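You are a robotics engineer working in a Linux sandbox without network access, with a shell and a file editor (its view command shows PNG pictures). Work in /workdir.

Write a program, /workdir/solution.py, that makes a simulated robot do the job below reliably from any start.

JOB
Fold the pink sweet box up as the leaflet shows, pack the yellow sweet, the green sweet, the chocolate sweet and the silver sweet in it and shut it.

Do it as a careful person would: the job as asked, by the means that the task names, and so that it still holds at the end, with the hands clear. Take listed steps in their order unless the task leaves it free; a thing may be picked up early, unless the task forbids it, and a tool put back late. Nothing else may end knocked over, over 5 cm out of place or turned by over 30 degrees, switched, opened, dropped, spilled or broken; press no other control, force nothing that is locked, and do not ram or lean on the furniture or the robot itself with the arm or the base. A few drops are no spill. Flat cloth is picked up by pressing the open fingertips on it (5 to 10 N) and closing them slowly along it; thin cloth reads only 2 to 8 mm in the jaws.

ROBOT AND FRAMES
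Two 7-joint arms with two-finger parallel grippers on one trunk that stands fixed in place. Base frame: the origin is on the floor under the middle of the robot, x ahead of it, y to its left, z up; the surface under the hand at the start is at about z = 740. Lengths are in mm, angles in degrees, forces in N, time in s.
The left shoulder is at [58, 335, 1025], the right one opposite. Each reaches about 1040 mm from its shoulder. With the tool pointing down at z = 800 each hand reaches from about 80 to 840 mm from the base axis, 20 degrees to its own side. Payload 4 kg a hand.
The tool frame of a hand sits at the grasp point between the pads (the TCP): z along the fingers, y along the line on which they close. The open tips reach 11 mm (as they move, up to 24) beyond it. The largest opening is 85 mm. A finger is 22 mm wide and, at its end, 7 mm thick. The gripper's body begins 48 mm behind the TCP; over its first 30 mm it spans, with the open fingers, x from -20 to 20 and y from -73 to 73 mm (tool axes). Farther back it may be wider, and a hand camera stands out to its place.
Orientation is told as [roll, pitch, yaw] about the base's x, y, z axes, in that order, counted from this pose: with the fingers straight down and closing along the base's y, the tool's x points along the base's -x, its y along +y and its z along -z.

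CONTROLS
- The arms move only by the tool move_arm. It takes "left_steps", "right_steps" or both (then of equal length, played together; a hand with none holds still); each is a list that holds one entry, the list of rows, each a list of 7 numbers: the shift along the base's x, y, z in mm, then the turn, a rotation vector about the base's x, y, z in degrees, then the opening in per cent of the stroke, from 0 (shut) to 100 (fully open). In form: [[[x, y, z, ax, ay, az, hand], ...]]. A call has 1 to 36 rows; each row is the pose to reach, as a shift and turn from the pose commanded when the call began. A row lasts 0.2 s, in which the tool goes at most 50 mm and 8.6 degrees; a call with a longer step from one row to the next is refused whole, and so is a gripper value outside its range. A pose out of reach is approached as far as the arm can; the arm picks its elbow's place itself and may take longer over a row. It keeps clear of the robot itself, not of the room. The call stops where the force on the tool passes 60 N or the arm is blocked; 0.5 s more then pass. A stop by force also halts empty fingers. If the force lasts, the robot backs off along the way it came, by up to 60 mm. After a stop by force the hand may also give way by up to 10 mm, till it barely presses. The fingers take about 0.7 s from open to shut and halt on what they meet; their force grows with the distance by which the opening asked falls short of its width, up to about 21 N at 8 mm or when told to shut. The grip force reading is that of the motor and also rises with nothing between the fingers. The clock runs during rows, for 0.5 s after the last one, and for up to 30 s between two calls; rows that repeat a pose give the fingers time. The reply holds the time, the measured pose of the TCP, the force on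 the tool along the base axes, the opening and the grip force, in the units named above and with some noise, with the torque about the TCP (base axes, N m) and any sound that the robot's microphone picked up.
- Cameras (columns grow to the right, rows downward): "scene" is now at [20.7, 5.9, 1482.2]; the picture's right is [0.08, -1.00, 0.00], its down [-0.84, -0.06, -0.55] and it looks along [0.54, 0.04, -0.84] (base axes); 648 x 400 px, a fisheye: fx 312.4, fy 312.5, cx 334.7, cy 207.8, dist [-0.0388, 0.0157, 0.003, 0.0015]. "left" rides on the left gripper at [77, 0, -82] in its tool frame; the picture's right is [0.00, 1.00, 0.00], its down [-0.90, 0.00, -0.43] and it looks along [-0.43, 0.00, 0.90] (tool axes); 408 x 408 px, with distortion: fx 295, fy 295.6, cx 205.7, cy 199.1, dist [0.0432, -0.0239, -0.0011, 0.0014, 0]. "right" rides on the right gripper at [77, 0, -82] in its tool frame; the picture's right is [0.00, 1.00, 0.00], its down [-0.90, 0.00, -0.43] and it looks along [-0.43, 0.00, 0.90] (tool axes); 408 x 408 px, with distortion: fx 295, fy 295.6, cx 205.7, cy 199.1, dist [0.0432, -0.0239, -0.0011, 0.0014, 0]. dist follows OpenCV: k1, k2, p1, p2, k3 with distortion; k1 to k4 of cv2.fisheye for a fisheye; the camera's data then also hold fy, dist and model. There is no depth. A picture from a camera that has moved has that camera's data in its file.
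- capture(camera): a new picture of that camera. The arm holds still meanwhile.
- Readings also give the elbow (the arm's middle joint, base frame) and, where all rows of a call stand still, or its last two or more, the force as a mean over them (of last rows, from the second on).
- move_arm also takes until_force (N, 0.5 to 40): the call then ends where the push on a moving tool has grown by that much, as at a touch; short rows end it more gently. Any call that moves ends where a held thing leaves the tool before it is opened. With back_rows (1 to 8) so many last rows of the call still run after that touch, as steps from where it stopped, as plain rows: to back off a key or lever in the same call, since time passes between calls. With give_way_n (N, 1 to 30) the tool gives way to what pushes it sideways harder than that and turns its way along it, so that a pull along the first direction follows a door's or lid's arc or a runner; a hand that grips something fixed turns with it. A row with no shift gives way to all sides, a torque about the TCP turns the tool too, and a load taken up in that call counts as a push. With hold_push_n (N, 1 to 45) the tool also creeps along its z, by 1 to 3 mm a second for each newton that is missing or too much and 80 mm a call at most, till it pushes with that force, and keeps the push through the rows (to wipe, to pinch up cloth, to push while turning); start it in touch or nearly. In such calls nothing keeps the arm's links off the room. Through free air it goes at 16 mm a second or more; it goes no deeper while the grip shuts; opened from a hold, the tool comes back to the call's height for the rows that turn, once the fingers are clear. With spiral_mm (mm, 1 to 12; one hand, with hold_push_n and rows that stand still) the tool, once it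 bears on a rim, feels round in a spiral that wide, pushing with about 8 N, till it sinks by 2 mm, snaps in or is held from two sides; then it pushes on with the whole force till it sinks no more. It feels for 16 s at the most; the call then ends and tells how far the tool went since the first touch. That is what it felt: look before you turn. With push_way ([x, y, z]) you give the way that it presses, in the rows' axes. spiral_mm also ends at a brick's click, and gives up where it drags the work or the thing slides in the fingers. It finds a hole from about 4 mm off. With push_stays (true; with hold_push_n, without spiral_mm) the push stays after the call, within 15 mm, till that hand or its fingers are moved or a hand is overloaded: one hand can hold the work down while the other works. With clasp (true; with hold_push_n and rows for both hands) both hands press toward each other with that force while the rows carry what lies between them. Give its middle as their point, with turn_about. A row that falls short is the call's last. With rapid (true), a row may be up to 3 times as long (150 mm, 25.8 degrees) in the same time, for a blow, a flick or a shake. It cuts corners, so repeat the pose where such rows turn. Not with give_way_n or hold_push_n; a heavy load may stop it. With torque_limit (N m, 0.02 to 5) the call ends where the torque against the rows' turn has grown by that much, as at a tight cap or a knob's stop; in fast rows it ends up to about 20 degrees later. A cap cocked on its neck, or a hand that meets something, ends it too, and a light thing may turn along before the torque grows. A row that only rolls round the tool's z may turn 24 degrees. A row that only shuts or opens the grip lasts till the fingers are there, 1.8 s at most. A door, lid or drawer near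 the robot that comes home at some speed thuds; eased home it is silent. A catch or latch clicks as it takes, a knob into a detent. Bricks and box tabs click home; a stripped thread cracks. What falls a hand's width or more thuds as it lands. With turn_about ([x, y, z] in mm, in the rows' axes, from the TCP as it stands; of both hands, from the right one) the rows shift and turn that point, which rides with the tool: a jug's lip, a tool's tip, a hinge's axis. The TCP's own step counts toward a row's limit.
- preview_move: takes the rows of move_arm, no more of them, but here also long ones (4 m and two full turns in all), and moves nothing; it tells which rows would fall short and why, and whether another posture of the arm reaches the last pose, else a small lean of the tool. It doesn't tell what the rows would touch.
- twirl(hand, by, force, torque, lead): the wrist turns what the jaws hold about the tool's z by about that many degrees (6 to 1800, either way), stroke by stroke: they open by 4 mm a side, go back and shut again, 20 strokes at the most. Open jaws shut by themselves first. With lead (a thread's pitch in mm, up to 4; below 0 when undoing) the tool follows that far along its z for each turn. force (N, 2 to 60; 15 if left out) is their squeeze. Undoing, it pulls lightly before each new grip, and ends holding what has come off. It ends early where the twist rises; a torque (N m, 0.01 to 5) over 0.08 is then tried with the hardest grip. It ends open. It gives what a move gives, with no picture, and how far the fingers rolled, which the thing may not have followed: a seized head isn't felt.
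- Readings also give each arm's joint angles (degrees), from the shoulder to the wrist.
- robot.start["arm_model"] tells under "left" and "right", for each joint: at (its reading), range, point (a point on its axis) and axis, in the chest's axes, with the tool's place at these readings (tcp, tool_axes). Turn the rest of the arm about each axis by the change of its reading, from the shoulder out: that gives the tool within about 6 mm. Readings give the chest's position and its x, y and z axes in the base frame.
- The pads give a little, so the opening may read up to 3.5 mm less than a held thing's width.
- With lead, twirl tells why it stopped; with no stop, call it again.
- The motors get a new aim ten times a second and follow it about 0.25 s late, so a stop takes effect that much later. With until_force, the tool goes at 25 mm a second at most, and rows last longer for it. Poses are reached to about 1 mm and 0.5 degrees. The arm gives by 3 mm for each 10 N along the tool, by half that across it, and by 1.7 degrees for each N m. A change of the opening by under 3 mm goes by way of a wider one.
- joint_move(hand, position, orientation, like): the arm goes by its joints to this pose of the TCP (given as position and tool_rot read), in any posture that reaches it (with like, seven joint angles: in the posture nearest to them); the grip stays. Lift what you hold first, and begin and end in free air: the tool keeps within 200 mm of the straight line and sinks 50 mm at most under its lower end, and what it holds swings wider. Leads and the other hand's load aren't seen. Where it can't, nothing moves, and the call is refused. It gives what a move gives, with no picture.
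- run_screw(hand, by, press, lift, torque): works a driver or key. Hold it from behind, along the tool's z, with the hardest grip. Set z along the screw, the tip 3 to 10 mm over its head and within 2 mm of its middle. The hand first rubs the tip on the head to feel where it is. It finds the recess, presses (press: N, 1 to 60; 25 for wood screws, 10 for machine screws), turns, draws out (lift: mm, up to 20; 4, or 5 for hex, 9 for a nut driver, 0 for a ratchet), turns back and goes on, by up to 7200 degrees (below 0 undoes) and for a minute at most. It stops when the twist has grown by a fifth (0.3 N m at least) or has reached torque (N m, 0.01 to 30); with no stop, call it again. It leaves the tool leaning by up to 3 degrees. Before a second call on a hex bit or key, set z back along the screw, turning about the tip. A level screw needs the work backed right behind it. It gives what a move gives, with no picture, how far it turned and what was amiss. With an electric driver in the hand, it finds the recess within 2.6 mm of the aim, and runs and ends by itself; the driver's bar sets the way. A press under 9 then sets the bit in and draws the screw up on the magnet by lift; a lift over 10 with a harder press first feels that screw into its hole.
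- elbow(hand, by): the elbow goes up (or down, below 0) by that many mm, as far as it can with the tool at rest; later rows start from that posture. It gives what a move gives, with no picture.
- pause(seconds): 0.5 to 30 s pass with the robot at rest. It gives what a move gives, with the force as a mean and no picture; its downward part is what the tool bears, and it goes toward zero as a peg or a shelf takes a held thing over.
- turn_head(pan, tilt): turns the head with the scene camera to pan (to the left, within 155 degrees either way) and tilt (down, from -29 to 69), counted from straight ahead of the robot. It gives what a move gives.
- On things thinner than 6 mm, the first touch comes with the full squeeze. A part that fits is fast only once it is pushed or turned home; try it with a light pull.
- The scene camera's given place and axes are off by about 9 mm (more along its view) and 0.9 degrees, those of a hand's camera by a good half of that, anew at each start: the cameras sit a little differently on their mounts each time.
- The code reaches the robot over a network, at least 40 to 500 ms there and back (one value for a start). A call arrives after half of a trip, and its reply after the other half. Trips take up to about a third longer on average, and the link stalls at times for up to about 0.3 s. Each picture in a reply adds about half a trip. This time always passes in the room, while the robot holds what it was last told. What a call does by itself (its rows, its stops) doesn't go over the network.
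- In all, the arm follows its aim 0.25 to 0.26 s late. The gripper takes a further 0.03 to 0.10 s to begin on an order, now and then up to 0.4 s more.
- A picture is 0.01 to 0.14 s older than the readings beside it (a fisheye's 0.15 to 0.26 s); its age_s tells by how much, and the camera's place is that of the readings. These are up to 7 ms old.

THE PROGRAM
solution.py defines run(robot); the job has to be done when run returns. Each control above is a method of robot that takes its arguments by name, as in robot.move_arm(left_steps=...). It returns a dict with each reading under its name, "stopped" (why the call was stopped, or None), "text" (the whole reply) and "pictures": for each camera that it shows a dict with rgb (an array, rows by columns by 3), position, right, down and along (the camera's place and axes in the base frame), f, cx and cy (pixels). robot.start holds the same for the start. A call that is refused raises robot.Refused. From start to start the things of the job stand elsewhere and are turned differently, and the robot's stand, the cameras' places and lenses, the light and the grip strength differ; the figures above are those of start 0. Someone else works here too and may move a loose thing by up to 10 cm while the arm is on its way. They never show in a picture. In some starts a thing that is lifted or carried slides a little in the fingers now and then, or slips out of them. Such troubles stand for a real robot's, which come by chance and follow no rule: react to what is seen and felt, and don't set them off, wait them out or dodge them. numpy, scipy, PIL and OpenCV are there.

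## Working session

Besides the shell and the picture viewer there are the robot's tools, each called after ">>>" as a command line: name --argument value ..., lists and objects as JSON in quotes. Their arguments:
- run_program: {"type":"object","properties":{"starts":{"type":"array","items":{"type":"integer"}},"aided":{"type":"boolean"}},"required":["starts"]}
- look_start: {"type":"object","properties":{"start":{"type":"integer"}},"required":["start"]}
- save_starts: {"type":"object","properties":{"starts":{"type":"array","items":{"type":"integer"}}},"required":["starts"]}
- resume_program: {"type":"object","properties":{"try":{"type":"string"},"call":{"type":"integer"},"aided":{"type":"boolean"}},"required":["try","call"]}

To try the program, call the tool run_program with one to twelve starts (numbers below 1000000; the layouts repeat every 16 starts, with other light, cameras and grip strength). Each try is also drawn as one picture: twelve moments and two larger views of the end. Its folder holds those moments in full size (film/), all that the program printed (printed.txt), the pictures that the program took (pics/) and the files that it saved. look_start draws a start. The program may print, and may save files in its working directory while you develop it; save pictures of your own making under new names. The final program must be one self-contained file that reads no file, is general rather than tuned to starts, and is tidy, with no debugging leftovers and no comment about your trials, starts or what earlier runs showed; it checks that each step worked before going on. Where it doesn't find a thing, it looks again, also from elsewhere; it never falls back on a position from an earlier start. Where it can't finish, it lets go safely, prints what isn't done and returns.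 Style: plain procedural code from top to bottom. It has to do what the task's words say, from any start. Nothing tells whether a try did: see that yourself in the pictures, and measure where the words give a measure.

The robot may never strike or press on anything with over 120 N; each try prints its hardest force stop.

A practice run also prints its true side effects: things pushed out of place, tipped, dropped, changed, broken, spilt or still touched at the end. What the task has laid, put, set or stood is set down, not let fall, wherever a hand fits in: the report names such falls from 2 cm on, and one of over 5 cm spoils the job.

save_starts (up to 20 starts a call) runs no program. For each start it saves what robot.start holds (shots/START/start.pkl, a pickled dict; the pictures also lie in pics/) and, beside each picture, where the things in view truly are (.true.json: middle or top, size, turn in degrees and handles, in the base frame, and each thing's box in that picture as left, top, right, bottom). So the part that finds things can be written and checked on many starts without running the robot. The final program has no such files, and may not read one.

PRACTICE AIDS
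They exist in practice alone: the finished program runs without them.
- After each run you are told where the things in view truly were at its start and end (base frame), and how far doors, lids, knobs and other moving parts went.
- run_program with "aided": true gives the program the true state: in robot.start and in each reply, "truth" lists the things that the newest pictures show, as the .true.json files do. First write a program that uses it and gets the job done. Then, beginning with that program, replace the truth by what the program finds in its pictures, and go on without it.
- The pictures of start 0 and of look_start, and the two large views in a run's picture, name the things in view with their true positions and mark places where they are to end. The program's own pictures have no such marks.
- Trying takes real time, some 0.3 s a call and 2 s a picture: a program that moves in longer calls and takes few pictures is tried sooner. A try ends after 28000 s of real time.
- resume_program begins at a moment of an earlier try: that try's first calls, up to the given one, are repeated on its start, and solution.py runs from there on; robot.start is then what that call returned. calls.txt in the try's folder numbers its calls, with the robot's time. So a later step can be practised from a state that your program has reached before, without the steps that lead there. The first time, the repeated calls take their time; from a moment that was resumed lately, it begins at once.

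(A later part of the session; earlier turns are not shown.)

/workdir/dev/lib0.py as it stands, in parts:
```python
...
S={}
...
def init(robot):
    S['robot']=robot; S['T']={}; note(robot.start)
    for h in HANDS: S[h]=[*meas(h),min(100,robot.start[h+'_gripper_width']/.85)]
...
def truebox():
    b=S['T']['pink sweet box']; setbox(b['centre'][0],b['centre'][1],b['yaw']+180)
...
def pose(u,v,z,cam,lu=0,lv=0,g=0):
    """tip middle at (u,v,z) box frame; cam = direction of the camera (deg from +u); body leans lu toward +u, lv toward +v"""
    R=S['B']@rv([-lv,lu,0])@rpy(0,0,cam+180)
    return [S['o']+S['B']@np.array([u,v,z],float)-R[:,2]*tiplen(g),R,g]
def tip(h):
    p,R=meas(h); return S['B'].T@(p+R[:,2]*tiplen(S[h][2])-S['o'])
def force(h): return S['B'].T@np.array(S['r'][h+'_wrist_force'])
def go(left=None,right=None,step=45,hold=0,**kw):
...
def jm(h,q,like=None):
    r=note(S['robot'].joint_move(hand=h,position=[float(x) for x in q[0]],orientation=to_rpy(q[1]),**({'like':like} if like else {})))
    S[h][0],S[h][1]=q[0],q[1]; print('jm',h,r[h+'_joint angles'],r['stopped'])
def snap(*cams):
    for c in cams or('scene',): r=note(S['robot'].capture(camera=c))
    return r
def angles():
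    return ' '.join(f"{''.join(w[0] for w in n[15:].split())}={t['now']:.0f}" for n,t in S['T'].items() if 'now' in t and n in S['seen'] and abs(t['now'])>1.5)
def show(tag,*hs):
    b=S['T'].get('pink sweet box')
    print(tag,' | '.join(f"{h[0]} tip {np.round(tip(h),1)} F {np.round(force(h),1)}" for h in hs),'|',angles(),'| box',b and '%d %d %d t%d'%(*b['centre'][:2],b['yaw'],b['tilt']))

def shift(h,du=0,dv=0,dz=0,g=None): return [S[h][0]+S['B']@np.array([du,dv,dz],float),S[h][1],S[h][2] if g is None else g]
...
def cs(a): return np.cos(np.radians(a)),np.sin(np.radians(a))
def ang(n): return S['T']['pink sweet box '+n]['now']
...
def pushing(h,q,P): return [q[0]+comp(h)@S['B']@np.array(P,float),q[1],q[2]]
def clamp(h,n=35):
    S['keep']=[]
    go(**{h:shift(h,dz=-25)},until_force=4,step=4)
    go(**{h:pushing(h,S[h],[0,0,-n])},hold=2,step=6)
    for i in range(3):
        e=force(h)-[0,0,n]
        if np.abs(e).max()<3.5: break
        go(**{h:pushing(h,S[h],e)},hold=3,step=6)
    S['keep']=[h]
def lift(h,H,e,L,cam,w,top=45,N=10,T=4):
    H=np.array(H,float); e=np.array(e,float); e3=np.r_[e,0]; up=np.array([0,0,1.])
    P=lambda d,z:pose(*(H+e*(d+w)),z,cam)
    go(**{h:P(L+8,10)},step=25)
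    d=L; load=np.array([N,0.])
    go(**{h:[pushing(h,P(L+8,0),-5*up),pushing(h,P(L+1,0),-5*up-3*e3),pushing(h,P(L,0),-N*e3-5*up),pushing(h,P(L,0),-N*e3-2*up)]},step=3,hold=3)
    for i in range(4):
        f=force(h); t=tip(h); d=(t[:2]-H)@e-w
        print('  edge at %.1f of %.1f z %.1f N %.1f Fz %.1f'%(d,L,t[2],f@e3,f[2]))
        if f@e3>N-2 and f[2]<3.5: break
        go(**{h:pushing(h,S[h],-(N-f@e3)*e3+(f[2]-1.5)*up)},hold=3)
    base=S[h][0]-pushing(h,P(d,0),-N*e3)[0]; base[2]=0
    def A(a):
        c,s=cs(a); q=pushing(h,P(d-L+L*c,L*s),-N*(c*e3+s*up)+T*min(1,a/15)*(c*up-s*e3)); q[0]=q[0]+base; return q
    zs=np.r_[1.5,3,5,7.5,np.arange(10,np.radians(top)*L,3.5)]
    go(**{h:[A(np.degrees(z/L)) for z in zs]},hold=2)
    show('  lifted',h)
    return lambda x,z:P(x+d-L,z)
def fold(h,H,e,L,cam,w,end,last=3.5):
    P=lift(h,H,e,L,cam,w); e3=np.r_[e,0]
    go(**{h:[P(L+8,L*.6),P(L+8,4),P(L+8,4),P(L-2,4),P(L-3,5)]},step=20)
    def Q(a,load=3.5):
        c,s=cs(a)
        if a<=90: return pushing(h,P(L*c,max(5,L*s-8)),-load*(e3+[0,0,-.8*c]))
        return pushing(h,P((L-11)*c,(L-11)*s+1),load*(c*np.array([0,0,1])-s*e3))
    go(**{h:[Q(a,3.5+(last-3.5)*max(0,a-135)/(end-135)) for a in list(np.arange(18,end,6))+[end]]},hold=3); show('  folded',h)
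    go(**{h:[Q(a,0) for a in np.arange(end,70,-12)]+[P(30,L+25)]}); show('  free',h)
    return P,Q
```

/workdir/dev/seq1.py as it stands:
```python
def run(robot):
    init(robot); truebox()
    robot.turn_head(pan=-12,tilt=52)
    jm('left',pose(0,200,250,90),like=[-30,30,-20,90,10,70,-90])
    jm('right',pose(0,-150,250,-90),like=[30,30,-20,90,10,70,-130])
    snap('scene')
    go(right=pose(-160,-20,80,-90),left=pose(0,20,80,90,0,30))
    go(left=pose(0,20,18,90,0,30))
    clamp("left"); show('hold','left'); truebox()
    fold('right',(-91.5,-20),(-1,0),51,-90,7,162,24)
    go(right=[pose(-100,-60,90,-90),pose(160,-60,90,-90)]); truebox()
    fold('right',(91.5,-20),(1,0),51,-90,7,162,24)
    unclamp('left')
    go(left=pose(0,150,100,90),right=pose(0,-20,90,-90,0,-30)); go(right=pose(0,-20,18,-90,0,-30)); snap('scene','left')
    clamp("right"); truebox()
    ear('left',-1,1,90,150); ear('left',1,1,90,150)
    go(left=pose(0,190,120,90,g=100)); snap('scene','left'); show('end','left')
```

```bash
cd /workdir; cat > dev/e1.py <<'E'
def two(a,w,z,u=0,cam=0): return pose(u,a+w/2,z,cam,g=min(100,max(0,w/.85)))
def run(robot):
    init(robot); snap('scene'); truebox(); S['keep']=['right']; h='left'
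    go(left=pose(0,200,60,0)); print(S['r']['left_joint angles'])
    P=lift(h,(0,76.5),(0,1),106,0,7,top=60,N=8,T=3)
    go(left=[P(80,95),P(114,60),P(114,22),P(114,22),P(99,23),P(98,24)],step=20); show('rel',h)
    Q=lambda a:pushing(h,P(106*cs(a)[0],max(5,106*cs(a)[1]-9)),[0,-2,2*cs(a)[0]])
    go(left=[Q(a) for a in np.arange(22,91,4)],hold=1); show('up',h)
    go(left=[two(77.3+7,w,97) for w in np.arange(10,71,10)],hold=1); show('open',h)
    def C(th,w):
        c,s=cs(th); r=40
        v=76.5-6.8*cs(th/2)[1]-r*s+.75*c; z=52+6.8*cs(th/2)[0]+r*c+.75*s
        v+=7*np.clip((105-th)/30,0,1)
        if w is None: w=78-v
        return pushing(h,two(v,w,z),[0,-4*max(c,0),-4*s])
    for th in (30,60,75,90,105):
        go(left=[C(th-10,70),C(th-5,70),C(th,70)],step=6,hold=1); show('th%d'%th,h)
    snap('left')
    for th,w in ((115,60),(125,48),(135,None),(150,None),(165,None),(175,None)):
        go(left=[C(th,w)],step=4,hold=2); show('th%d %.1f'%(th,S['r']['left_gripper_width']),h)
    go(left=two(73,0,13),hold=4); show('shut %.1f'%S['r']['left_gripper_width'],h); snap('left')
    go(left=two(60,30,13),hold=2); go(left=two(60,30,100)); show('rel',h); snap('left','scene')
E
cat dev/lib0.py dev/e1.py > solution.py
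```

```text
(no output)
```

>>> resume_program --try "021_start13" --call 41 --aided true

```text
start 13: the program ran to its end; ended at 156 s after 27 calls; force stops 1, the hardest at 60 N; side effects: sweet box is still touched; picture: runs/022_start13/film.png
truly, at the start (base frame, mm): pink sweet box middle [472.0, -126.0, 741.0], turned -178.0 degrees; yellow sweet middle [540.0, 282.0, 753.0], turned -133.0 degrees; pink sweet box inside top [472.0, -127.0, 743.0], turned -178.0 degrees; green sweet middle [490.0, 228.0, 753.0], turned -133.0 degrees; chocolate sweet middle [594.0, 232.0, 753.0], turned -133.0 degrees; silver sweet middle [544.0, 178.0, 752.0], turned -133.0 degrees; pink sweet box left side middle [589.0, -121.0, 741.0], turned to 0.0 degrees (shut 90.0, open 0.0); pink sweet box left front ear middle [585.0, -19.0, 741.0], turned to -0.0 degrees (shut 90.0, open 0.0); pink sweet box front wall middle [468.0, -24.0, 741.0], turned to -0.0 degrees (shut 90.0, open 0.0); sweets tray middle [542.0, 230.0, 746.0], turned -133.0 degrees; pink sweet box left back ear middle [593.0, -223.0, 741.0], turned to 0.0 degrees (shut 90.0, open 0.0); pink sweet box back wall middle [476.0, -228.0, 741.0], turned to -0.0 degrees (shut 90.0, open 0.0); pink sweet box wall top middle [467.0, 5.0, 741.0], turned to -0.0 degrees (shut 90.0, open 0.0); pink sweet box inner wall middle [466.0, 34.0, 741.0], turned to -0.0 degrees (shut 90.0, open 0.0); sweet box leaflet middle [797.0, -125.0, 873.0], turned -102.0 degrees; pink sweet box right side middle [355.0, -130.0, 741.0], turned to 0.0 degrees (shut 90.0, open 0.0)
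truly, at the end (base frame, mm): pink sweet box middle [459.0, -124.0, 741.0], turned -178.0 degrees; yellow sweet middle [540.0, 282.0, 753.0], turned -133.0 degrees; pink sweet box inside top [459.0, -126.0, 743.0], turned -178.0 degrees; green sweet middle [490.0, 228.0, 753.0], turned -133.0 degrees; chocolate sweet middle [594.0, 232.0, 753.0], turned -133.0 degrees; silver sweet middle [544.0, 178.0, 752.0], turned -133.0 degrees; pink sweet box back wall middle [463.0, -227.0, 741.0], turned to 0.2 degrees (shut 90.0, open 0.0); pink sweet box left side middle [576.0, -120.0, 742.0], turned to 0.8 degrees (shut 90.0, open 0.0); pink sweet box front wall middle [455.0, -22.0, 742.0], turned to 0.5 degrees (shut 90.0, open 0.0); pink sweet box wall top middle [454.0, 7.0, 742.0], turned to -0.5 degrees (shut 90.0, open 0.0); pink sweet box right side middle [343.0, -129.0, 748.0], turned to 15.4 degrees (shut 90.0, open 0.0); pink sweet box right back ear middle [347.0, -230.0, 748.0], turned to 0.0 degrees (shut 90.0, open 0.0); pink sweet box inner wall middle [453.0, 35.0, 742.0], turned to -0.5 degrees (shut 90.0, open 0.0); pink sweet box right front ear middle [339.0, -26.0, 748.0], turned to -0.0 degrees (shut 90.0, open 0.0); pink sweet box lid middle [466.0, -324.0, 742.0], turned to -0.2 degrees (shut 90.0, open 0.0); pink sweet box left front ear middle [572.0, -18.0, 742.0], turned to 0.1 degrees (shut 90.0, open 0.0)
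truly, parts that move: pink sweet box left side turns from 90 (shut) to 0 (open) degrees: 0 at the start, 0 to 0.9 on the way, 0.8 at the end; pink sweet box left front ear turns from 90 (shut) to 0 (open) degrees: -0 at the start, -0 to 0.1 on the way, 0.1 at the end; pink sweet box front wall turns from 90 (shut) to 0 (open) degrees: -0 at the start, -0 to 0.6 on the way, 0.5 at the end; pink sweet box left back ear turns from 90 (shut) to 0 (open) degrees: 0 at the start, 0 to 0.1 on the way, 0.1 at the end; pink sweet box back wall turns from 90 (shut) to 0 (open) degrees: -0 at the start, -0 to 0.2 on the way, 0.2 at the end; pink sweet box wall top turns from 90 (shut) to 0 (open) degrees: -0 at the start, -0.5 to -0 on the way, -0.5 at the end; pink sweet box inner wall turns from 90 (shut) to 0 (open) degrees: -0 at the start, -0.5 to -0 on the way, -0.5 at the end; pink sweet box right side turns from 90 (shut) to 0 (open) degrees: 0 at the start, 0 to 41.6 on the way, 15.4 at the end
[9.1, 42.9, -37.2, 99.4, 32.9, 48.9, -63.4]
  edge at 105.9 of 106.0 z 0.0 N 5.0 Fz 2.4
  edge at 105.7 of 106.0 z 0.0 N 6.6 Fz 1.2
  lifted l tip [ -1.7 135.7  88.3] F [-0.6  0.4  0.2] | rs=15 | box 459 -125 -178 t0
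rel l tip [ -0.5 183.8  23. ] F [-0.6 -0.3  0.3] | rs=15 | box 459 -125 -178 t0
up l tip [-0.7 84.  97.5] F [0.4 0.2 0.4] | rs=15 | box 459 -125 -178 t0
open l tip [ -0.3 121.6  96.6] F [ 0.1  0.1 -0.2] | rs=15 | box 459 -125 -178 t0
th30 l tip [-1.  96.6 92.6] F [-0.8  0.1 -0.7] | rs=15 | box 459 -125 -178 t0
th60 l tip [-0.4 83.1 76. ] F [ 0.6  0.4 -0.3] | rs=15 | box 459 -125 -178 t0
th75 l tip [-1.4 78.  65.4] F [-0.1  0.4 -0.6] | rs=15 | box 459 -125 -178 t0
th90 l tip [-1.2 73.6 54. ] F [-0.1  0.9 -0.7] | rs=15 | box 459 -125 -178 t0
th105 l tip [-0.8 69.9 43.4] F [-0.2  0.  -0.3] | rs=15 | box 459 -125 -178 t0
th115 60.3 l tip [-2.1 66.7 38.2] F [ 0.3  0.4 -0.1] | rs=15 | box 459 -124 -178 t0
th125 48.6 l tip [-0.7 64.7 30.7] F [0.4 0.3 0.4] | rs=15 | box 459 -124 -178 t0
th135 36.5 l tip [-0.2 63.1 25.5] F [-0.9  0.4  0.6] | rs=15 | box 459 -124 -178 t0
th150 28.4 l tip [-1.  67.2 19. ] F [ 0.1 -0.2 -0.1] | rs=15 | box 459 -124 -178 t0
th165 19.7 l tip [-0.7 71.7 13.3] F [-0.3  0.6  0.1] | rs=15 | box 459 -124 -178 t0
th175 12.5 l tip [-0.5 74.  12.4] F [-0.3  0.4  0.9] | rs=15 | box 459 -124 -178 t0
shut 0.0 l tip [-0.3 75.5 12.4] F [-0.8  0.3  0.2] | rs=15 | box 459 -124 -178 t0
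rel l tip [-0.9 78.9 98.1] F [-0.8  1.1  0. ] | rs=15 | box 459 -124 -178 t0
```

```bash
cd /workdir; ls runs/022_start13; head -20 runs/021_start13/calls.txt | cut -c1-200; echo; head -20 runs/022_start13/calls.txt | cut -c1-200
```

```text
calls.txt
film
film.png
pics
printed.txt
solution.py
1 1.3 s turn_head
2 5.2 s joint_move
3 18.2 s joint_move
4 18.5 s capture
5 20.8 s move_arm
6 21.9 s move_arm
7 23.6 s move_arm
8 25.8 s move_arm
9 27.9 s move_arm
10 31.4 s move_arm
11 33.0 s move_arm
12 36.8 s move_arm
13 39.0 s move_arm
14 45.4 s move_arm
15 48.0 s move_arm
16 51.1 s move_arm
17 52.9 s move_arm
18 56.4 s move_arm
19 58.0 s move_arm
20 59.6 s move_arm

1 1.3 s turn_head
2 5.2 s joint_move
3 18.1 s joint_move
4 18.2 s capture
5 20.5 s move_arm
6 21.6 s move_arm
7 23.3 s move_arm
8 25.3 s move_arm
9 26.8 s move_arm
10 30.4 s move_arm
11 31.9 s move_arm
12 35.6 s move_arm
13 37.8 s move_arm
14 44.2 s move_arm
15 46.7 s move_arm
16 49.0 s move_arm
17 50.6 s move_arm
18 54.2 s move_arm
19 55.6 s move_arm
20 57.2 s move_arm
```

```bash
cd /workdir
python3 - <<'E'
s=open('dev/lib0.py').read()
s=s.replace("go(**{h:pushing(h,S[h],[0,0,-n])},hold=2,step=6)","go(**{h:pushing(h,S[h],[0,0,-n])},hold=2,step=3)")
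s=s.replace("def show(tag,*hs):\n","def show(tag,*hs):\n    if S.get('quiet'): return\n")
s=s.replace("        print('  edge at","        if not S.get('quiet'): print('  edge at")
s=s.replace("def fold(h,H,e,L,cam,w,end,last=3.5):","def fold(h,H,e,L,cam,w,end,last=3.5,dwell=3):").replace("+[end]]},hold=3); show('  folded',h)","+[end]]},hold=dwell); show('  folded',h)")
s=s.replace("; print('jm',h,r[h+'_joint angles'],r['stopped'])","")
open('dev/lib0.py','w').write(s)
s=open('dev/seq1.py').read()
s=s.replace("def run(robot):\n    init(robot); truebox()","def part1(robot):\n    init(robot); truebox(); S['quiet']=1").replace("162,24)","162,24,15)").replace("go(left=pose(0,190,120,90,g=100)); snap('scene','left'); show('end','left')","go(left=pose(0,190,120,90)); snap('scene'); S['quiet']=0; show('end','left')")
open('dev/seq1.py','w').write(s)
s=open('dev/e1.py').read()
s=s.replace("init(robot); snap('scene'); truebox(); S['keep']=['right']; h='left'","part1(robot); truebox(); h='left'")
open('dev/e1.py','w').write(s)
E
cat dev/lib0.py dev/seq1.py dev/e1.py > solution.py
```

```text
(no output)
```

>>> run_program --starts '[13]' --aided true

```text
start 13: the program ran to its end; ended at 168 s after 69 calls; force stops 0; side effects: sweet box is still touched; picture: runs/023_start13/film.png
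truly, at the start (base frame, mm): pink sweet box middle [472.0, -126.0, 741.0], turned -178.0 degrees; yellow sweet middle [540.0, 282.0, 753.0], turned -133.0 degrees; pink sweet box inside top [472.0, -127.0, 743.0], turned -178.0 degrees; green sweet middle [490.0, 228.0, 753.0], turned -133.0 degrees; chocolate sweet middle [594.0, 232.0, 753.0], turned -133.0 degrees; silver sweet middle [544.0, 178.0, 752.0], turned -133.0 degrees; pink sweet box left side middle [589.0, -121.0, 741.0], turned to 0.0 degrees (shut 90.0, open 0.0); pink sweet box left front ear middle [585.0, -19.0, 741.0], turned to -0.0 degrees (shut 90.0, open 0.0); pink sweet box front wall middle [468.0, -24.0, 741.0], turned to -0.0 degrees (shut 90.0, open 0.0); sweets tray middle [542.0, 230.0, 746.0], turned -133.0 degrees; pink sweet box left back ear middle [593.0, -223.0, 741.0], turned to 0.0 degrees (shut 90.0, open 0.0); pink sweet box back wall middle [476.0, -228.0, 741.0], turned to -0.0 degrees (shut 90.0, open 0.0); pink sweet box wall top middle [467.0, 5.0, 741.0], turned to -0.0 degrees (shut 90.0, open 0.0); pink sweet box inner wall middle [466.0, 34.0, 741.0], turned to -0.0 degrees (shut 90.0, open 0.0); sweet box leaflet middle [797.0, -125.0, 873.0], turned -102.0 degrees; pink sweet box right side middle [355.0, -130.0, 741.0], turned to 0.0 degrees (shut 90.0, open 0.0)
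truly, at the end (base frame, mm): pink sweet box middle [469.0, -121.0, 741.0], turned -177.0 degrees; yellow sweet middle [540.0, 282.0, 753.0], turned -133.0 degrees; pink sweet box inside top [469.0, -123.0, 743.0], turned -177.0 degrees; green sweet middle [490.0, 228.0, 753.0], turned -133.0 degrees; chocolate sweet middle [594.0, 232.0, 753.0], turned -133.0 degrees; silver sweet middle [544.0, 178.0, 752.0], turned -133.0 degrees; pink sweet box back wall middle [474.0, -223.0, 741.0], turned to 0.2 degrees (shut 90.0, open 0.0); pink sweet box left side middle [563.0, -116.0, 767.0], turned to 83.1 degrees (shut 90.0, open 0.0); pink sweet box right side middle [376.0, -126.0, 767.0], turned to 85.7 degrees (shut 90.0, open 0.0); pink sweet box left front ear middle [531.0, -39.0, 770.0], turned to 79.6 degrees (shut 90.0, open 0.0); pink sweet box right front ear middle [400.0, -46.0, 769.0], turned to 80.2 degrees (shut 90.0, open 0.0); pink sweet box front wall middle [464.0, -19.0, 742.0], turned to 0.9 degrees (shut 90.0, open 0.0); pink sweet box wall top middle [462.0, 10.0, 742.0], turned to -1.0 degrees (shut 90.0, open 0.0); pink sweet box right back ear middle [361.0, -221.0, 765.0], turned to -42.8 degrees (shut 90.0, open 0.0); pink sweet box inner wall middle [461.0, 38.0, 742.0], turned to -0.7 degrees (shut 90.0, open 0.0); pink sweet box lid middle [479.0, -320.0, 742.0], turned to -0.2 degrees (shut 90.0, open 0.0)
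truly, parts that move: pink sweet box left side turns from 90 (shut) to 0 (open) degrees: 0 at the start, 0 to 161.7 on the way, 83.1 at the end; pink sweet box left front ear turns from 90 (shut) to 0 (open) degrees: -0 at the start, -78.9 to 151 on the way, 79.6 at the end; pink sweet box front wall turns from 90 (shut) to 0 (open) degrees: -0 at the start, -0 to 0.9 on the way, 0.9 at the end; pink sweet box left back ear turns from 90 (shut) to 0 (open) degrees: 0 at the start, -78.9 to 0.1 on the way, -42.6 at the end; pink sweet box back wall turns from 90 (shut) to 0 (open) degrees: -0 at the start, -0 to 0.2 on the way, 0.2 at the end; pink sweet box wall top turns from 90 (shut) to 0 (open) degrees: -0 at the start, -1.1 to -0 on the way, -1 at the end; pink sweet box inner wall turns from 90 (shut) to 0 (open) degrees: -0 at the start, -0.8 to -0 on the way, -0.7 at the end; pink sweet box right side turns from 90 (shut) to 0 (open) degrees: 0 at the start, 0 to 161.7 on the way, 85.7 at the end
end l tip [  0.5 192.1 119. ] F [-0.4  0.2  0.3] | ls=83 lfe=80 lbe=-43 rs=86 rfe=80 rbe=-43 | box 469 -121 -177 t0
[11.3, 42.4, -33.3, 98.0, 29.4, 48.8, -60.6]
  edge at 105.2 of 106.0 z 0.0 N 7.7 Fz 4.5
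  edge at 105.0 of 106.0 z 0.1 N 8.7 Fz 0.4
  lifted l tip [ -0.7 132.9  88.5] F [-0.6 -0.3 -0.1] | ls=83 lfe=80 lbe=-43 rs=86 rfe=80 rbe=-43 | box 469 -121 -177 t0
rel l tip [  1.8 179.6  23. ] F [-0.4 -0.1 -0.5] | ls=83 lfe=80 lbe=-43 rs=86 rfe=80 rbe=-43 | box 469 -121 -177 t0
up l tip [-0.3 79.2 96.7] F [ 0.1 -0.2  0.6] | ls=83 lfe=80 lbe=-43 rs=86 rfe=80 rbe=-43 | box 469 -121 -177 t0
open l tip [ -0.6 117.2  97.8] F [ 0.1 -0.2 -0.1] | ls=83 lfe=80 lbe=-43 rs=86 rfe=80 rbe=-43 | box 469 -121 -177 t0
th30 l tip [-0.6 94.5 92. ] F [-0.2  0.4  0.1] | ls=83 lfe=80 lbe=-43 rs=86 rfe=80 rbe=-43 | box 469 -121 -177 t0
th60 l tip [-0.4 79.1 76.7] F [-0.8 -0.8  0.4] | ls=83 lfe=80 lbe=-43 rs=86 rfe=80 rbe=-43 | box 469 -121 -177 t0
th75 l tip [-0.8 74.3 66. ] F [ 0.1 -0.4  0.6] | ls=83 lfe=80 lbe=-43 rs=86 rfe=80 rbe=-43 | box 469 -121 -177 t0
th90 l tip [-0.1 70.2 54.1] F [0.1 0.7 0.5] | ls=83 lfe=80 lbe=-43 rs=86 rfe=80 rbe=-43 | box 469 -121 -177 t0
th105 l tip [-0.2 66.7 43.6] F [-0.2  0.2  0.6] | ls=83 lfe=80 lbe=-43 rs=86 rfe=80 rbe=-43 | box 469 -121 -177 t0
th115 60.1 l tip [-0.2 64.6 37.7] F [ 0.   0.3 -0.1] | ls=83 lfe=80 lbe=-43 rs=86 rfe=80 rbe=-43 | box 469 -121 -177 t0
th125 48.0 l tip [-0.1 61.9 30.6] F [ 0.4 -0.3 -0.1] | ls=83 lfe=80 lbe=-43 rs=86 rfe=80 rbe=-43 | box 469 -121 -177 t0
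th135 37.0 l tip [-0.1 59.6 25. ] F [-1.1 -0.3  1.4] | ls=83 lfe=80 lbe=-43 rs=86 rfe=80 rbe=-43 | box 469 -121 -177 t0
th150 29.4 l tip [ 0.  63.2 17.8] F [-0.2  0.5 -0.2] | ls=83 lfe=80 lbe=-43 rs=86 rfe=80 rbe=-43 | box 469 -121 -177 t0
th165 19.2 l tip [ 0.8 67.6 13.8] F [0.1 0.2 0. ] | ls=83 lfe=80 lbe=-43 rs=86 rfe=80 rbe=-43 | box 469 -121 -177 t0
th175 12.0 l tip [ 0.4 71.2 11.5] F [ 0.7 -0.4  1.6] | ls=83 lfe=80 lbe=-43 rs=86 rfe=80 rbe=-43 | box 469 -121 -177 t0
shut 0.1 l tip [-0.3 72.5 12.2] F [-0.5 -1.1 -1. ] | ls=83 lfe=80 lbe=-43 rs=86 rfe=80 rbe=-43 | box 469 -121 -177 t0
rel l tip [  3.2  75.4 101.8] F [ 0.2  0.5 -0.8] | ls=83 lfe=80 lbe=-43 rs=86 rfe=80 rbe=-43 | box 469 -121 -177 t0
```

```bash
cd /workdir; cp dev/e1.py dev/roll1.py; cat > dev/e1.py <<'E'
def trylift(h,H,e,L,cam,w,N,fz=1.5):
    H=np.array(H,float); e=np.array(e,float); e3=np.r_[e,0]; up=np.array([0,0,1.])
    P=lambda d,z:pose(*(H+e*(d+w)),z,cam)
    go(**{h:P(L+8,8)},step=25)
    go(**{h:[pushing(h,P(L+8,0),-5*up),pushing(h,P(L+1,0),-5*up-3*e3),pushing(h,P(L,0),-N*e3-5*up),pushing(h,P(L,0),-N*e3-2*up)]},step=3,hold=3)
    for i in range(4):
        f=force(h); t=tip(h); d=(t[:2]-H)@e-w
        if f@e3>N-1.5 and f[2]<fz+2: break
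        go(**{h:pushing(h,S[h],-(N-f@e3)*e3+(f[2]-fz)*up)},hold=3)
    s='cam %d N %d: d %.1f z %.1f N %.1f Fz %.1f'%(cam,N,d,t[2],f@e3,f[2])
    for k in (2,2,3,6):
        go(**{h:shift(h,dz=k)},step=1.5,hold=2); f=force(h); t=tip(h)
        a=np.cumsum([ang('front wall'),ang('wall top'),ang('inner wall')])
        s+=' | z %.1f N %.0f Fz %.1f e %.1f'%(t[2],f@e3,f[2],np.sin(np.radians(a))@[51,6.8,48])
    print(s)
    go(**{h:P(L+12,14)},step=25)
def run(robot):
    init(robot); truebox()
    robot.turn_head(pan=-12,tilt=52)
    jm('left',pose(0,200,250,90),like=[-30,30,-20,90,10,70,-90])
    jm('right',pose(0,-150,250,-90),like=[30,30,-20,90,10,70,-130])
    snap('scene')
    go(left=pose(0,200,60,90),right=pose(0,-20,90,-90,0,-30)); go(right=pose(0,-20,18,-90,0,-30))
    clamp("right"); truebox()
    for cam,w in ((90,11),(0,7)):
        go(left=pose(0,210,40,cam))
        for N in (4,6,8,11,14):
            truebox(); trylift('left',(0,76.5),(0,1),106,cam,w,N)
E
cat dev/lib0.py dev/e1.py > solution.py
```

```text
(no output)
```

>>> run_program --starts '[13]' --aided true

```text
start 13: the program ran to its end; ended at 169 s after 90 calls; force stops 0; side effects: sweet box is still touched; picture: runs/024_start13/film.png
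truly, at the start (base frame, mm): pink sweet box middle [472.0, -126.0, 741.0], turned -178.0 degrees; yellow sweet middle [540.0, 282.0, 753.0], turned -133.0 degrees; pink sweet box inside top [472.0, -127.0, 743.0], turned -178.0 degrees; green sweet middle [490.0, 228.0, 753.0], turned -133.0 degrees; chocolate sweet middle [594.0, 232.0, 753.0], turned -133.0 degrees; silver sweet middle [544.0, 178.0, 752.0], turned -133.0 degrees; pink sweet box left side middle [589.0, -121.0, 741.0], turned to 0.0 degrees (shut 90.0, open 0.0); pink sweet box left front ear middle [585.0, -19.0, 741.0], turned to -0.0 degrees (shut 90.0, open 0.0); pink sweet box front wall middle [468.0, -24.0, 741.0], turned to -0.0 degrees (shut 90.0, open 0.0); sweets tray middle [542.0, 230.0, 746.0], turned -133.0 degrees; pink sweet box left back ear middle [593.0, -223.0, 741.0], turned to 0.0 degrees (shut 90.0, open 0.0); pink sweet box back wall middle [476.0, -228.0, 741.0], turned to -0.0 degrees (shut 90.0, open 0.0); pink sweet box wall top middle [467.0, 5.0, 741.0], turned to -0.0 degrees (shut 90.0, open 0.0); pink sweet box inner wall middle [466.0, 34.0, 741.0], turned to -0.0 degrees (shut 90.0, open 0.0); sweet box leaflet middle [797.0, -125.0, 873.0], turned -102.0 degrees; pink sweet box right side middle [355.0, -130.0, 741.0], turned to 0.0 degrees (shut 90.0, open 0.0)
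truly, at the end (base frame, mm): pink sweet box middle [472.0, -128.0, 741.0], turned -178.0 degrees; yellow sweet middle [540.0, 282.0, 753.0], turned -133.0 degrees; pink sweet box inside top [472.0, -129.0, 743.0], turned -178.0 degrees; green sweet middle [490.0, 228.0, 753.0], turned -133.0 degrees; chocolate sweet middle [594.0, 232.0, 753.0], turned -133.0 degrees; silver sweet middle [544.0, 178.0, 752.0], turned -133.0 degrees; pink sweet box inner wall middle [466.0, 32.0, 742.0], turned to 0.7 degrees (shut 90.0, open 0.0); pink sweet box back wall middle [476.0, -230.0, 741.0], turned to 0.1 degrees (shut 90.0, open 0.0); pink sweet box wall top middle [467.0, 3.0, 742.0], turned to 0.6 degrees (shut 90.0, open 0.0); pink sweet box front wall middle [468.0, -25.0, 742.0], turned to 0.2 degrees (shut 90.0, open 0.0); pink sweet box right side middle [355.0, -132.0, 742.0], turned to 0.1 degrees (shut 90.0, open 0.0); pink sweet box left side middle [589.0, -123.0, 742.0], turned to 0.1 degrees (shut 90.0, open 0.0); pink sweet box right back ear middle [359.0, -234.0, 742.0], turned to 0.1 degrees (shut 90.0, open 0.0); pink sweet box left front ear middle [585.0, -21.0, 742.0], turned to -0.0 degrees (shut 90.0, open 0.0); pink sweet box right front ear middle [352.0, -30.0, 742.0], turned to -0.0 degrees (shut 90.0, open 0.0); pink sweet box lid middle [480.0, -327.0, 742.0], turned to -0.1 degrees (shut 90.0, open 0.0)
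truly, parts that move: pink sweet box left side turns from 90 (shut) to 0 (open) degrees: 0 at the start, 0 to 0.1 on the way, 0.1 at the end; pink sweet box left front ear turns from 90 (shut) to 0 (open) degrees: -0 at the start, -0 to -0 on the way, -0 at the end; pink sweet box front wall turns from 90 (shut) to 0 (open) degrees: -0 at the start, -0 to 5.2 on the way, 0.2 at the end; pink sweet box left back ear turns from 90 (shut) to 0 (open) degrees: 0 at the start, 0 to 0.1 on the way, 0.1 at the end; pink sweet box back wall turns from 90 (shut) to 0 (open) degrees: -0 at the start, -0 to 0.1 on the way, 0.1 at the end; pink sweet box wall top turns from 90 (shut) to 0 (open) degrees: -0 at the start, -0 to 5.1 on the way, 0.6 at the end; pink sweet box inner wall turns from 90 (shut) to 0 (open) degrees: -0 at the start, -0 to 4.7 on the way, 0.7 at the end; pink sweet box right side turns from 90 (shut) to 0 (open) degrees: 0 at the start, 0 to 0.1 on the way, 0.1 at the end
cam 90 N 4: d 107.0 z -0.2 N 4.9 Fz 1.5 | z 0.8 N 4 Fz -0.4 e 0.9 | z 2.4 N 3 Fz -0.2 e 2.4 | z 5.6 N 5 Fz 0.4 e 5.6 | z 11.7 N 6 Fz 0.2 e 11.6
cam 90 N 6: d 106.9 z 0.0 N 7.5 Fz 1.1 | z 1.1 N 5 Fz 0.2 e 3.5 | z 4.7 N 4 Fz -1.0 e 7.0 | z 6.9 N 4 Fz 0.8 e 9.4 | z 12.2 N 4 Fz -0.2 e 14.7
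cam 90 N 8: d 106.8 z 0.0 N 8.1 Fz 2.9 | z 1.6 N 7 Fz 0.7 e 3.6 | z 3.9 N 8 Fz -0.4 e 5.9 | z 7.0 N 5 Fz -0.2 e 9.0 | z 11.8 N 5 Fz -0.1 e 13.8
cam 90 N 11: d 106.7 z 0.1 N 12.5 Fz 2.0 | z 0.2 N 11 Fz 0.0 e 1.8 | z 2.3 N 13 Fz 0.3 e 3.8 | z 6.7 N 12 Fz 0.1 e 8.4 | z 11.5 N 10 Fz 0.9 e 13.1
cam 90 N 14: d 106.1 z 0.0 N 14.8 Fz 3.2 | z 0.5 N 14 Fz -0.3 e 2.6 | z 2.4 N 14 Fz 0.8 e 4.4 | z 6.7 N 13 Fz 0.0 e 8.5 | z 13.5 N 12 Fz 1.3 e 15.3
cam 0 N 4: d 105.7 z 0.0 N 5.1 Fz 2.5 | z 0.0 N 3 Fz 1.2 e 1.7 | z 1.9 N 5 Fz -0.2 e 3.7 | z 3.6 N 4 Fz -0.7 e 5.3 | z 11.8 N 3 Fz -0.3 e 13.5
cam 0 N 6: d 105.5 z 0.0 N 6.3 Fz 2.7 | z 1.0 N 5 Fz -0.1 e 3.0 | z 2.2 N 5 Fz -0.4 e 4.1 | z 6.0 N 4 Fz -0.3 e 7.7 | z 11.9 N 4 Fz -0.8 e 13.6
cam 0 N 8: d 105.2 z -0.1 N 8.4 Fz 1.5 | z 0.8 N 7 Fz 0.5 e 3.0 | z 2.3 N 8 Fz 0.7 e 4.1 | z 5.0 N 9 Fz -0.5 e 6.7 | z 11.6 N 7 Fz 0.1 e 13.2
cam 0 N 11: d 105.0 z -0.3 N 11.8 Fz 2.3 | z 0.6 N 12 Fz -0.1 e 2.8 | z 3.2 N 12 Fz 0.7 e 5.3 | z 6.6 N 11 Fz 0.7 e 8.7 | z 12.8 N 9 Fz 1.3 e 14.9
cam 0 N 14: d 104.9 z 0.2 N 14.0 Fz -0.9 | z 2.6 N 12 Fz 1.0 e 4.2 | z 4.9 N 14 Fz 0.2 e 6.4 | z 7.9 N 12 Fz 0.7 e 9.5 | z 14.2 N 10 Fz 0.7 e 15.7
```

```bash
cd /workdir; python3 - <<'E'
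s=open('dev/e1.py').read()
s=s.replace("def trylift(h,H,e,L,cam,w,N,fz=1.5):","def trylift(h,H,e,L,cam,w,N,step,fz=1.5):")
s=s.replace("    go(**{h:P(L+8,8)},step=25)\n","    go(**{h:[P(L-16,14),P(L-16,6)]},step=25); go(**{h:pushing(h,P(L-16,1.5),-5*up)},step=3); go(**{h:[P(L-16,8),P(L+8,8)]},step=25); a0=[ang('front wall'),ang('wall top'),ang('inner wall')]\n")
s=s.replace("s='cam %d N %d: d %.1f z %.1f N %.1f Fz %.1f'%(cam,N,d,t[2],f@e3,f[2])","s='cam %d N %d st %d %s %s: d %.1f z %.1f N %.1f Fz %.1f'%(cam,N,step,a0,[ang('front wall'),ang('wall top'),ang('inner wall')],d,t[2],f@e3,f[2])")
s=s.replace("for k in (2,2,3,6):","for k in (10,):").replace("step=1.5,hold=2","step=step,hold=1")
s=s.replace("""for N in (4,6,8,11,14):
            truebox(); trylift('left',(0,76.5),(0,1),106,cam,w,N)""","""for N in (5,8,12):
            for step in (1,3): truebox(); trylift('left',(0,76.5),(0,1),106,cam,w,N,step)""")
open('dev/e1.py','w').write(s)
E
cat dev/lib0.py dev/e1.py > solution.py
```

```text
(no output)
```

>>> run_program --starts '[13]' --aided true

```text
start 13: the program ran to its end; ended at 176 s after 91 calls; force stops 0; side effects: sweet box is still touched; picture: runs/025_start13/film.png
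truly, at the start (base frame, mm): pink sweet box middle [472.0, -126.0, 741.0], turned -178.0 degrees; yellow sweet middle [540.0, 282.0, 753.0], turned -133.0 degrees; pink sweet box inside top [472.0, -127.0, 743.0], turned -178.0 degrees; green sweet middle [490.0, 228.0, 753.0], turned -133.0 degrees; chocolate sweet middle [594.0, 232.0, 753.0], turned -133.0 degrees; silver sweet middle [544.0, 178.0, 752.0], turned -133.0 degrees; pink sweet box left side middle [589.0, -121.0, 741.0], turned to 0.0 degrees (shut 90.0, open 0.0); pink sweet box left front ear middle [585.0, -19.0, 741.0], turned to -0.0 degrees (shut 90.0, open 0.0); pink sweet box front wall middle [468.0, -24.0, 741.0], turned to -0.0 degrees (shut 90.0, open 0.0); sweets tray middle [542.0, 230.0, 746.0], turned -133.0 degrees; pink sweet box left back ear middle [593.0, -223.0, 741.0], turned to 0.0 degrees (shut 90.0, open 0.0); pink sweet box back wall middle [476.0, -228.0, 741.0], turned to -0.0 degrees (shut 90.0, open 0.0); pink sweet box wall top middle [467.0, 5.0, 741.0], turned to -0.0 degrees (shut 90.0, open 0.0); pink sweet box inner wall middle [466.0, 34.0, 741.0], turned to -0.0 degrees (shut 90.0, open 0.0); sweet box leaflet middle [797.0, -125.0, 873.0], turned -102.0 degrees; pink sweet box right side middle [355.0, -130.0, 741.0], turned to 0.0 degrees (shut 90.0, open 0.0)
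truly, at the end (base frame, mm): pink sweet box middle [473.0, -127.0, 741.0], turned -178.0 degrees; yellow sweet middle [540.0, 282.0, 753.0], turned -133.0 degrees; pink sweet box inside top [473.0, -129.0, 743.0], turned -178.0 degrees; green sweet middle [490.0, 228.0, 753.0], turned -133.0 degrees; chocolate sweet middle [594.0, 232.0, 753.0], turned -133.0 degrees; silver sweet middle [544.0, 178.0, 752.0], turned -133.0 degrees; pink sweet box inner wall middle [466.0, 32.0, 743.0], turned to 1.0 degrees (shut 90.0, open 0.0); pink sweet box back wall middle [476.0, -229.0, 741.0], turned to 0.1 degrees (shut 90.0, open 0.0); pink sweet box wall top middle [468.0, 4.0, 742.0], turned to 0.9 degrees (shut 90.0, open 0.0); pink sweet box front wall middle [469.0, -25.0, 742.0], turned to 0.6 degrees (shut 90.0, open 0.0); pink sweet box right side middle [355.0, -131.0, 742.0], turned to 0.1 degrees (shut 90.0, open 0.0); pink sweet box left side middle [590.0, -123.0, 742.0], turned to 0.1 degrees (shut 90.0, open 0.0); pink sweet box right back ear middle [359.0, -233.0, 742.0], turned to 0.1 degrees (shut 90.0, open 0.0); pink sweet box left front ear middle [586.0, -20.0, 742.0], turned to -0.0 degrees (shut 90.0, open 0.0); pink sweet box right front ear middle [352.0, -29.0, 742.0], turned to -0.0 degrees (shut 90.0, open 0.0); pink sweet box lid middle [480.0, -326.0, 742.0], turned to -0.1 degrees (shut 90.0, open 0.0)
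truly, parts that move: pink sweet box left side turns from 90 (shut) to 0 (open) degrees: 0 at the start, 0 to 0.1 on the way, 0.1 at the end; pink sweet box left front ear turns from 90 (shut) to 0 (open) degrees: -0 at the start, -0 to -0 on the way, -0 at the end; pink sweet box front wall turns from 90 (shut) to 0 (open) degrees: -0 at the start, -0 to 3.8 on the way, 0.6 at the end; pink sweet box left back ear turns from 90 (shut) to 0 (open) degrees: 0 at the start, 0 to 0.1 on the way, 0.1 at the end; pink sweet box back wall turns from 90 (shut) to 0 (open) degrees: -0 at the start, -0 to 0.1 on the way, 0.1 at the end; pink sweet box wall top turns from 90 (shut) to 0 (open) degrees: -0 at the start, -0 to 4.1 on the way, 0.9 at the end; pink sweet box inner wall turns from 90 (shut) to 0 (open) degrees: -0 at the start, -0 to 3.9 on the way, 1 at the end; pink sweet box right side turns from 90 (shut) to 0 (open) degrees: 0 at the start, 0 to 0.1 on the way, 0.1 at the end
cam 90 N 5 st 1 [-0.0, -0.0, -0.0] [0.0, -0.0, -0.0]: d 107.0 z 0.1 N 3.6 Fz 1.0 | z 9.8 N 3 Fz -0.9 e 9.7
cam 90 N 5 st 3 [-0.0, -0.0, 0.0] [-0.0, -0.0, 0.0]: d 107.0 z 0.1 N 7.9 Fz 2.8 | z 7.8 N 6 Fz -0.7 e 7.5
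cam 90 N 8 st 1 [-0.0, -0.0, -0.0] [-0.0, -0.0, -0.0]: d 106.9 z 0.2 N 8.8 Fz 2.0 | z 9.7 N 6 Fz -0.3 e 9.7
cam 90 N 8 st 3 [-0.0, -0.0, 0.0] [0.0, -0.0, 0.0]: d 106.9 z 0.0 N 7.6 Fz 0.0 | z 9.9 N 6 Fz -0.2 e 9.7
cam 90 N 12 st 1 [-0.0, -0.0, 0.0] [0.1, -0.0, 0.0]: d 106.5 z 0.4 N 11.4 Fz 0.8 | z 10.5 N 11 Fz 0.0 e 10.2
cam 90 N 12 st 3 [-0.0, -0.0, 0.0] [-0.0, -0.0, 0.0]: d 106.0 z 0.2 N 12.9 Fz 1.5 | z 8.8 N 11 Fz 0.3 e 8.6
cam 0 N 5 st 1 [-0.0, -0.0, 0.0] [-0.0, -0.0, 0.0]: d 105.9 z -0.1 N 4.9 Fz 2.6 | z 8.8 N 4 Fz 0.1 e 8.7
cam 0 N 5 st 3 [-0.0, -0.0, 0.0] [-0.0, -0.0, 0.0]: d 105.7 z -0.1 N 5.0 Fz 0.7 | z 10.0 N 5 Fz -0.7 e 10.0
cam 0 N 8 st 1 [-0.0, -0.0, 0.0] [-0.0, -0.0, 0.0]: d 105.4 z -0.2 N 9.3 Fz 1.3 | z 8.9 N 5 Fz -0.3 e 8.8
cam 0 N 8 st 3 [-0.0, -0.0, 0.0] [-0.0, -0.0, 0.0]: d 105.4 z -0.1 N 8.1 Fz 0.8 | z 9.1 N 8 Fz 0.4 e 9.2
cam 0 N 12 st 1 [-0.0, -0.0, 0.0] [-0.0, -0.0, 0.0]: d 105.0 z 0.0 N 11.4 Fz -0.2 | z 10.3 N 11 Fz 1.9 e 10.3
cam 0 N 12 st 3 [-0.0, -0.0, 0.0] [-0.0, -0.0, 0.0]: d 104.8 z -0.1 N 11.9 Fz 3.3 | z 7.8 N 11 Fz 0.0 e 7.8
```

```bash
cd /workdir
python3 - <<'E'
s=open('dev/lib0.py').read()
s=s.replace("def lift(h,H,e,L,cam,w,top=45,N=10,T=4):","""def lift(h,*a,**k):
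    for i in range(3):
        P=lift1(h,*a,**k)
        if np.linalg.norm(force(h))>1.8: return P
        print('lift failed',angles()); go(**{h:P(a[2]+8,30)})
def lift1(h,H,e,L,cam,w,top=45,N=10,T=4):""")
open('dev/lib0.py','w').write(s)
E
cat dev/lib0.py dev/seq1.py dev/roll1.py > solution.py; grep -n "part1" dev/roll1.py
```

```text
3:    part1(robot); truebox(); h='left'
```

>>> run_program --starts '[13]' --aided true

```text
start 13: the program crashed; ended at 165 s after 59 calls; force stops 0; side effects: sweet box is still touched; picture: runs/026_start13/film.png
truly, at the start (base frame, mm): pink sweet box middle [472.0, -126.0, 741.0], turned -178.0 degrees; yellow sweet middle [540.0, 282.0, 753.0], turned -133.0 degrees; pink sweet box inside top [472.0, -127.0, 743.0], turned -178.0 degrees; green sweet middle [490.0, 228.0, 753.0], turned -133.0 degrees; chocolate sweet middle [594.0, 232.0, 753.0], turned -133.0 degrees; silver sweet middle [544.0, 178.0, 752.0], turned -133.0 degrees; pink sweet box left side middle [589.0, -121.0, 741.0], turned to 0.0 degrees (shut 90.0, open 0.0); pink sweet box left front ear middle [585.0, -19.0, 741.0], turned to -0.0 degrees (shut 90.0, open 0.0); pink sweet box front wall middle [468.0, -24.0, 741.0], turned to -0.0 degrees (shut 90.0, open 0.0); sweets tray middle [542.0, 230.0, 746.0], turned -133.0 degrees; pink sweet box left back ear middle [593.0, -223.0, 741.0], turned to 0.0 degrees (shut 90.0, open 0.0); pink sweet box back wall middle [476.0, -228.0, 741.0], turned to -0.0 degrees (shut 90.0, open 0.0); pink sweet box wall top middle [467.0, 5.0, 741.0], turned to -0.0 degrees (shut 90.0, open 0.0); pink sweet box inner wall middle [466.0, 34.0, 741.0], turned to -0.0 degrees (shut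 90.0, open 0.0); sweet box leaflet middle [797.0, -125.0, 873.0], turned -102.0 degrees; pink sweet box right side middle [355.0, -130.0, 741.0], turned to 0.0 degrees (shut 90.0, open 0.0)
truly, at the end (base frame, mm): pink sweet box middle [469.0, -123.0, 741.0], turned -177.0 degrees; yellow sweet middle [540.0, 282.0, 753.0], turned -133.0 degrees; pink sweet box inside top [469.0, -124.0, 743.0], turned -177.0 degrees; green sweet middle [490.0, 228.0, 753.0], turned -133.0 degrees; chocolate sweet middle [594.0, 232.0, 753.0], turned -133.0 degrees; silver sweet middle [544.0, 178.0, 752.0], turned -133.0 degrees; pink sweet box inner wall middle [461.0, 37.0, 742.0], turned to -0.8 degrees (shut 90.0, open 0.0); pink sweet box back wall middle [474.0, -225.0, 741.0], turned to 0.2 degrees (shut 90.0, open 0.0); pink sweet box wall top middle [462.0, 8.0, 742.0], turned to -0.9 degrees (shut 90.0, open 0.0); pink sweet box left side middle [563.0, -118.0, 767.0], turned to 84.0 degrees (shut 90.0, open 0.0); pink sweet box right side middle [375.0, -127.0, 767.0], turned to 85.1 degrees (shut 90.0, open 0.0); pink sweet box front wall middle [464.0, -20.0, 742.0], turned to 0.9 degrees (shut 90.0, open 0.0); pink sweet box left front ear middle [530.0, -41.0, 770.0], turned to 78.6 degrees (shut 90.0, open 0.0); pink sweet box right back ear middle [360.0, -222.0, 765.0], turned to -42.6 degrees (shut 90.0, open 0.0); pink sweet box right front ear middle [400.0, -47.0, 769.0], turned to 79.8 degrees (shut 90.0, open 0.0); pink sweet box lid middle [478.0, -322.0, 742.0], turned to -0.2 degrees (shut 90.0, open 0.0)
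truly, parts that move: pink sweet box left side turns from 90 (shut) to 0 (open) degrees: 0 at the start, 0 to 161.6 on the way, 84 at the end; pink sweet box left front ear turns from 90 (shut) to 0 (open) degrees: -0 at the start, -78.9 to 149.8 on the way, 78.6 at the end; pink sweet box front wall turns from 90 (shut) to 0 (open) degrees: -0 at the start, -0 to 1.3 on the way, 0.9 at the end; pink sweet box left back ear turns from 90 (shut) to 0 (open) degrees: 0 at the start, -78.9 to 0.1 on the way, -42.6 at the end; pink sweet box back wall turns from 90 (shut) to 0 (open) degrees: -0 at the start, -0 to 0.2 on the way, 0.2 at the end; pink sweet box wall top turns from 90 (shut) to 0 (open) degrees: -0 at the start, -1.3 to -0 on the way, -0.9 at the end; pink sweet box inner wall turns from 90 (shut) to 0 (open) degrees: -0 at the start, -1.2 to -0 on the way, -0.8 at the end; pink sweet box right side turns from 90 (shut) to 0 (open) degrees: 0 at the start, 0 to 161.4 on the way, 85.1 at the end
end l tip [  0.5 190.8 120.5] F [0.6 0.9 1. ] | ls=84 lfe=79 lbe=-43 rs=85 rfe=80 rbe=-43 | box 469 -122 -177 t0
[11.0, 42.3, -33.4, 98.0, 29.2, 48.7, -60.1]
  edge at 105.2 of 106.0 z -0.1 N 5.6 Fz 0.3
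  edge at 105.0 of 106.0 z -0.1 N 9.4 Fz 4.7
  edge at 104.9 of 106.0 z -0.1 N 7.6 Fz 1.1
  lifted l tip [ -1.  133.8  88.5] F [ 0.8 -0.   0.7] | ls=84 lfe=79 lbe=-43 rs=85 rfe=80 rbe=-43 | box 469 -122 -177 t0
lift failed ls=84 lfe=79 lbe=-43 rs=85 rfe=80 rbe=-43
  edge at 105.1 of 106.0 z 0.0 N 5.1 Fz 0.7
  edge at 105.0 of 106.0 z 0.0 N 7.5 Fz 3.6
  edge at 104.8 of 106.0 z 0.0 N 8.0 Fz 1.7
  lifted l tip [ -1.2 131.5  89.2] F [ 0.1 -0.4  0.6] | ls=84 lfe=79 lbe=-43 rs=85 rfe=80 rbe=-43 | box 469 -122 -177 t0
lift failed ls=84 lfe=79 lbe=-43 rs=85 rfe=80 rbe=-43
  edge at 105.0 of 106.0 z 0.1 N 5.1 Fz 2.8
  edge at 104.6 of 106.0 z -0.2 N 7.5 Fz 1.0
  lifted l tip [ -0.2 133.1  88.9] F [0.4 0.2 0.1] | ls=84 lfe=79 lbe=-43 rs=85 rfe=80 rbe=-43 | box 469 -123 -177 t0
lift failed ls=84 lfe=79 lbe=-43 rs=85 rfe=80 rbe=-43
Traceback (most recent call last):
  File "solution.py", line 165, in run
    go(left=[P(80,95),P(114,60),P(114,22),P(114,22),P(99,23),P(98,24)],step=20); show('rel',h)
             ~^^^^^^^
TypeError: 'NoneType' object is not callable
```

```bash
cd /workdir
python3 - <<'E'
s=open('dev/lib0.py').read()
s=s.replace("def lift1(h,H,e,L,cam,w,top=45,N=10,T=4):","def lift1(h,H,e,L,cam,w,top=45,N=10,T=4,path=None):")
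s=s.replace("""q=pushing(h,P(d-L+L*c,L*s),""","""x,z=path(a) if path else(L*c,L*s); q=pushing(h,P(d-L+x,z),""")
open('dev/lib0.py','w').write(s)
E
cat > dev/roll1.py <<'E'
def two(a,w,z,u=0,cam=0): return pose(u,a+w/2,z,cam,g=min(100,max(0,w/.85)))
def chain(f,t,r=48.): return 51.1*np.array(cs(f))+6.8*np.array(cs(f+t/2))+r*np.array(cs(f+t))
def run(robot):
    part1(robot); truebox(); h='left'
    go(left=pose(0,200,60,0))
    P=lift(h,(0,76.5),(0,1),106,0,7,top=55,N=7,T=1,path=lambda a:chain(a/1.5,a/1.5))
    go(left=[P(90,80),P(114,50),P(114,30)],step=20); show('rel',h)
    def C(f,t,w,load=3):
        c,s=cs(f+t)
        if f+t<=90: v,z=chain(f,t)+[77.3+7,-8]
        else:
            v,z=chain(f,t,40)+[76.5+.75*s,1-.75*c]
            v+=7*np.clip((195-f-t)/30,0,1)
        if w is None: w=78-v
        return pushing(h,two(v,w,z),[0,-load*s,load*c] if f+t>90 else [0,-load,0])
    go(left=[P(114,10),P(114,10),P(101,10),P(100,11)],step=20); show('grab',h)
    way=np.array([(12,2,0),(35,25,0),(55,40,35),(75,50,70),(90,60,70),(90,75,70),(90,90,70),(90,105,70)],float)
    for a,b in zip(way,way[1:]):
        n=int(max(abs(b-a)[:2].sum()/6,abs(b-a)[2]/5))+1
        go(left=[C(*(a+(b-a)*k/n)) for k in range(1,n+1)],hold=1); show('%s'%b,h)
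    snap('left')
    for th,w in ((115,60),(125,48),(135,None),(150,None),(165,None),(175,None)):
        go(left=[C(90,th,w,4)],step=4,hold=2); show('th%d %.1f'%(th,S['r']['left_gripper_width']),h)
    go(left=two(73,0,13),hold=4); show('shut %.1f'%S['r']['left_gripper_width'],h); snap('left')
    go(left=two(60,30,13),hold=2); go(left=two(60,30,100)); show('rel',h); snap('left','scene')
E
cat dev/lib0.py dev/seq1.py dev/roll1.py > solution.py
```

```text
(no output)
```

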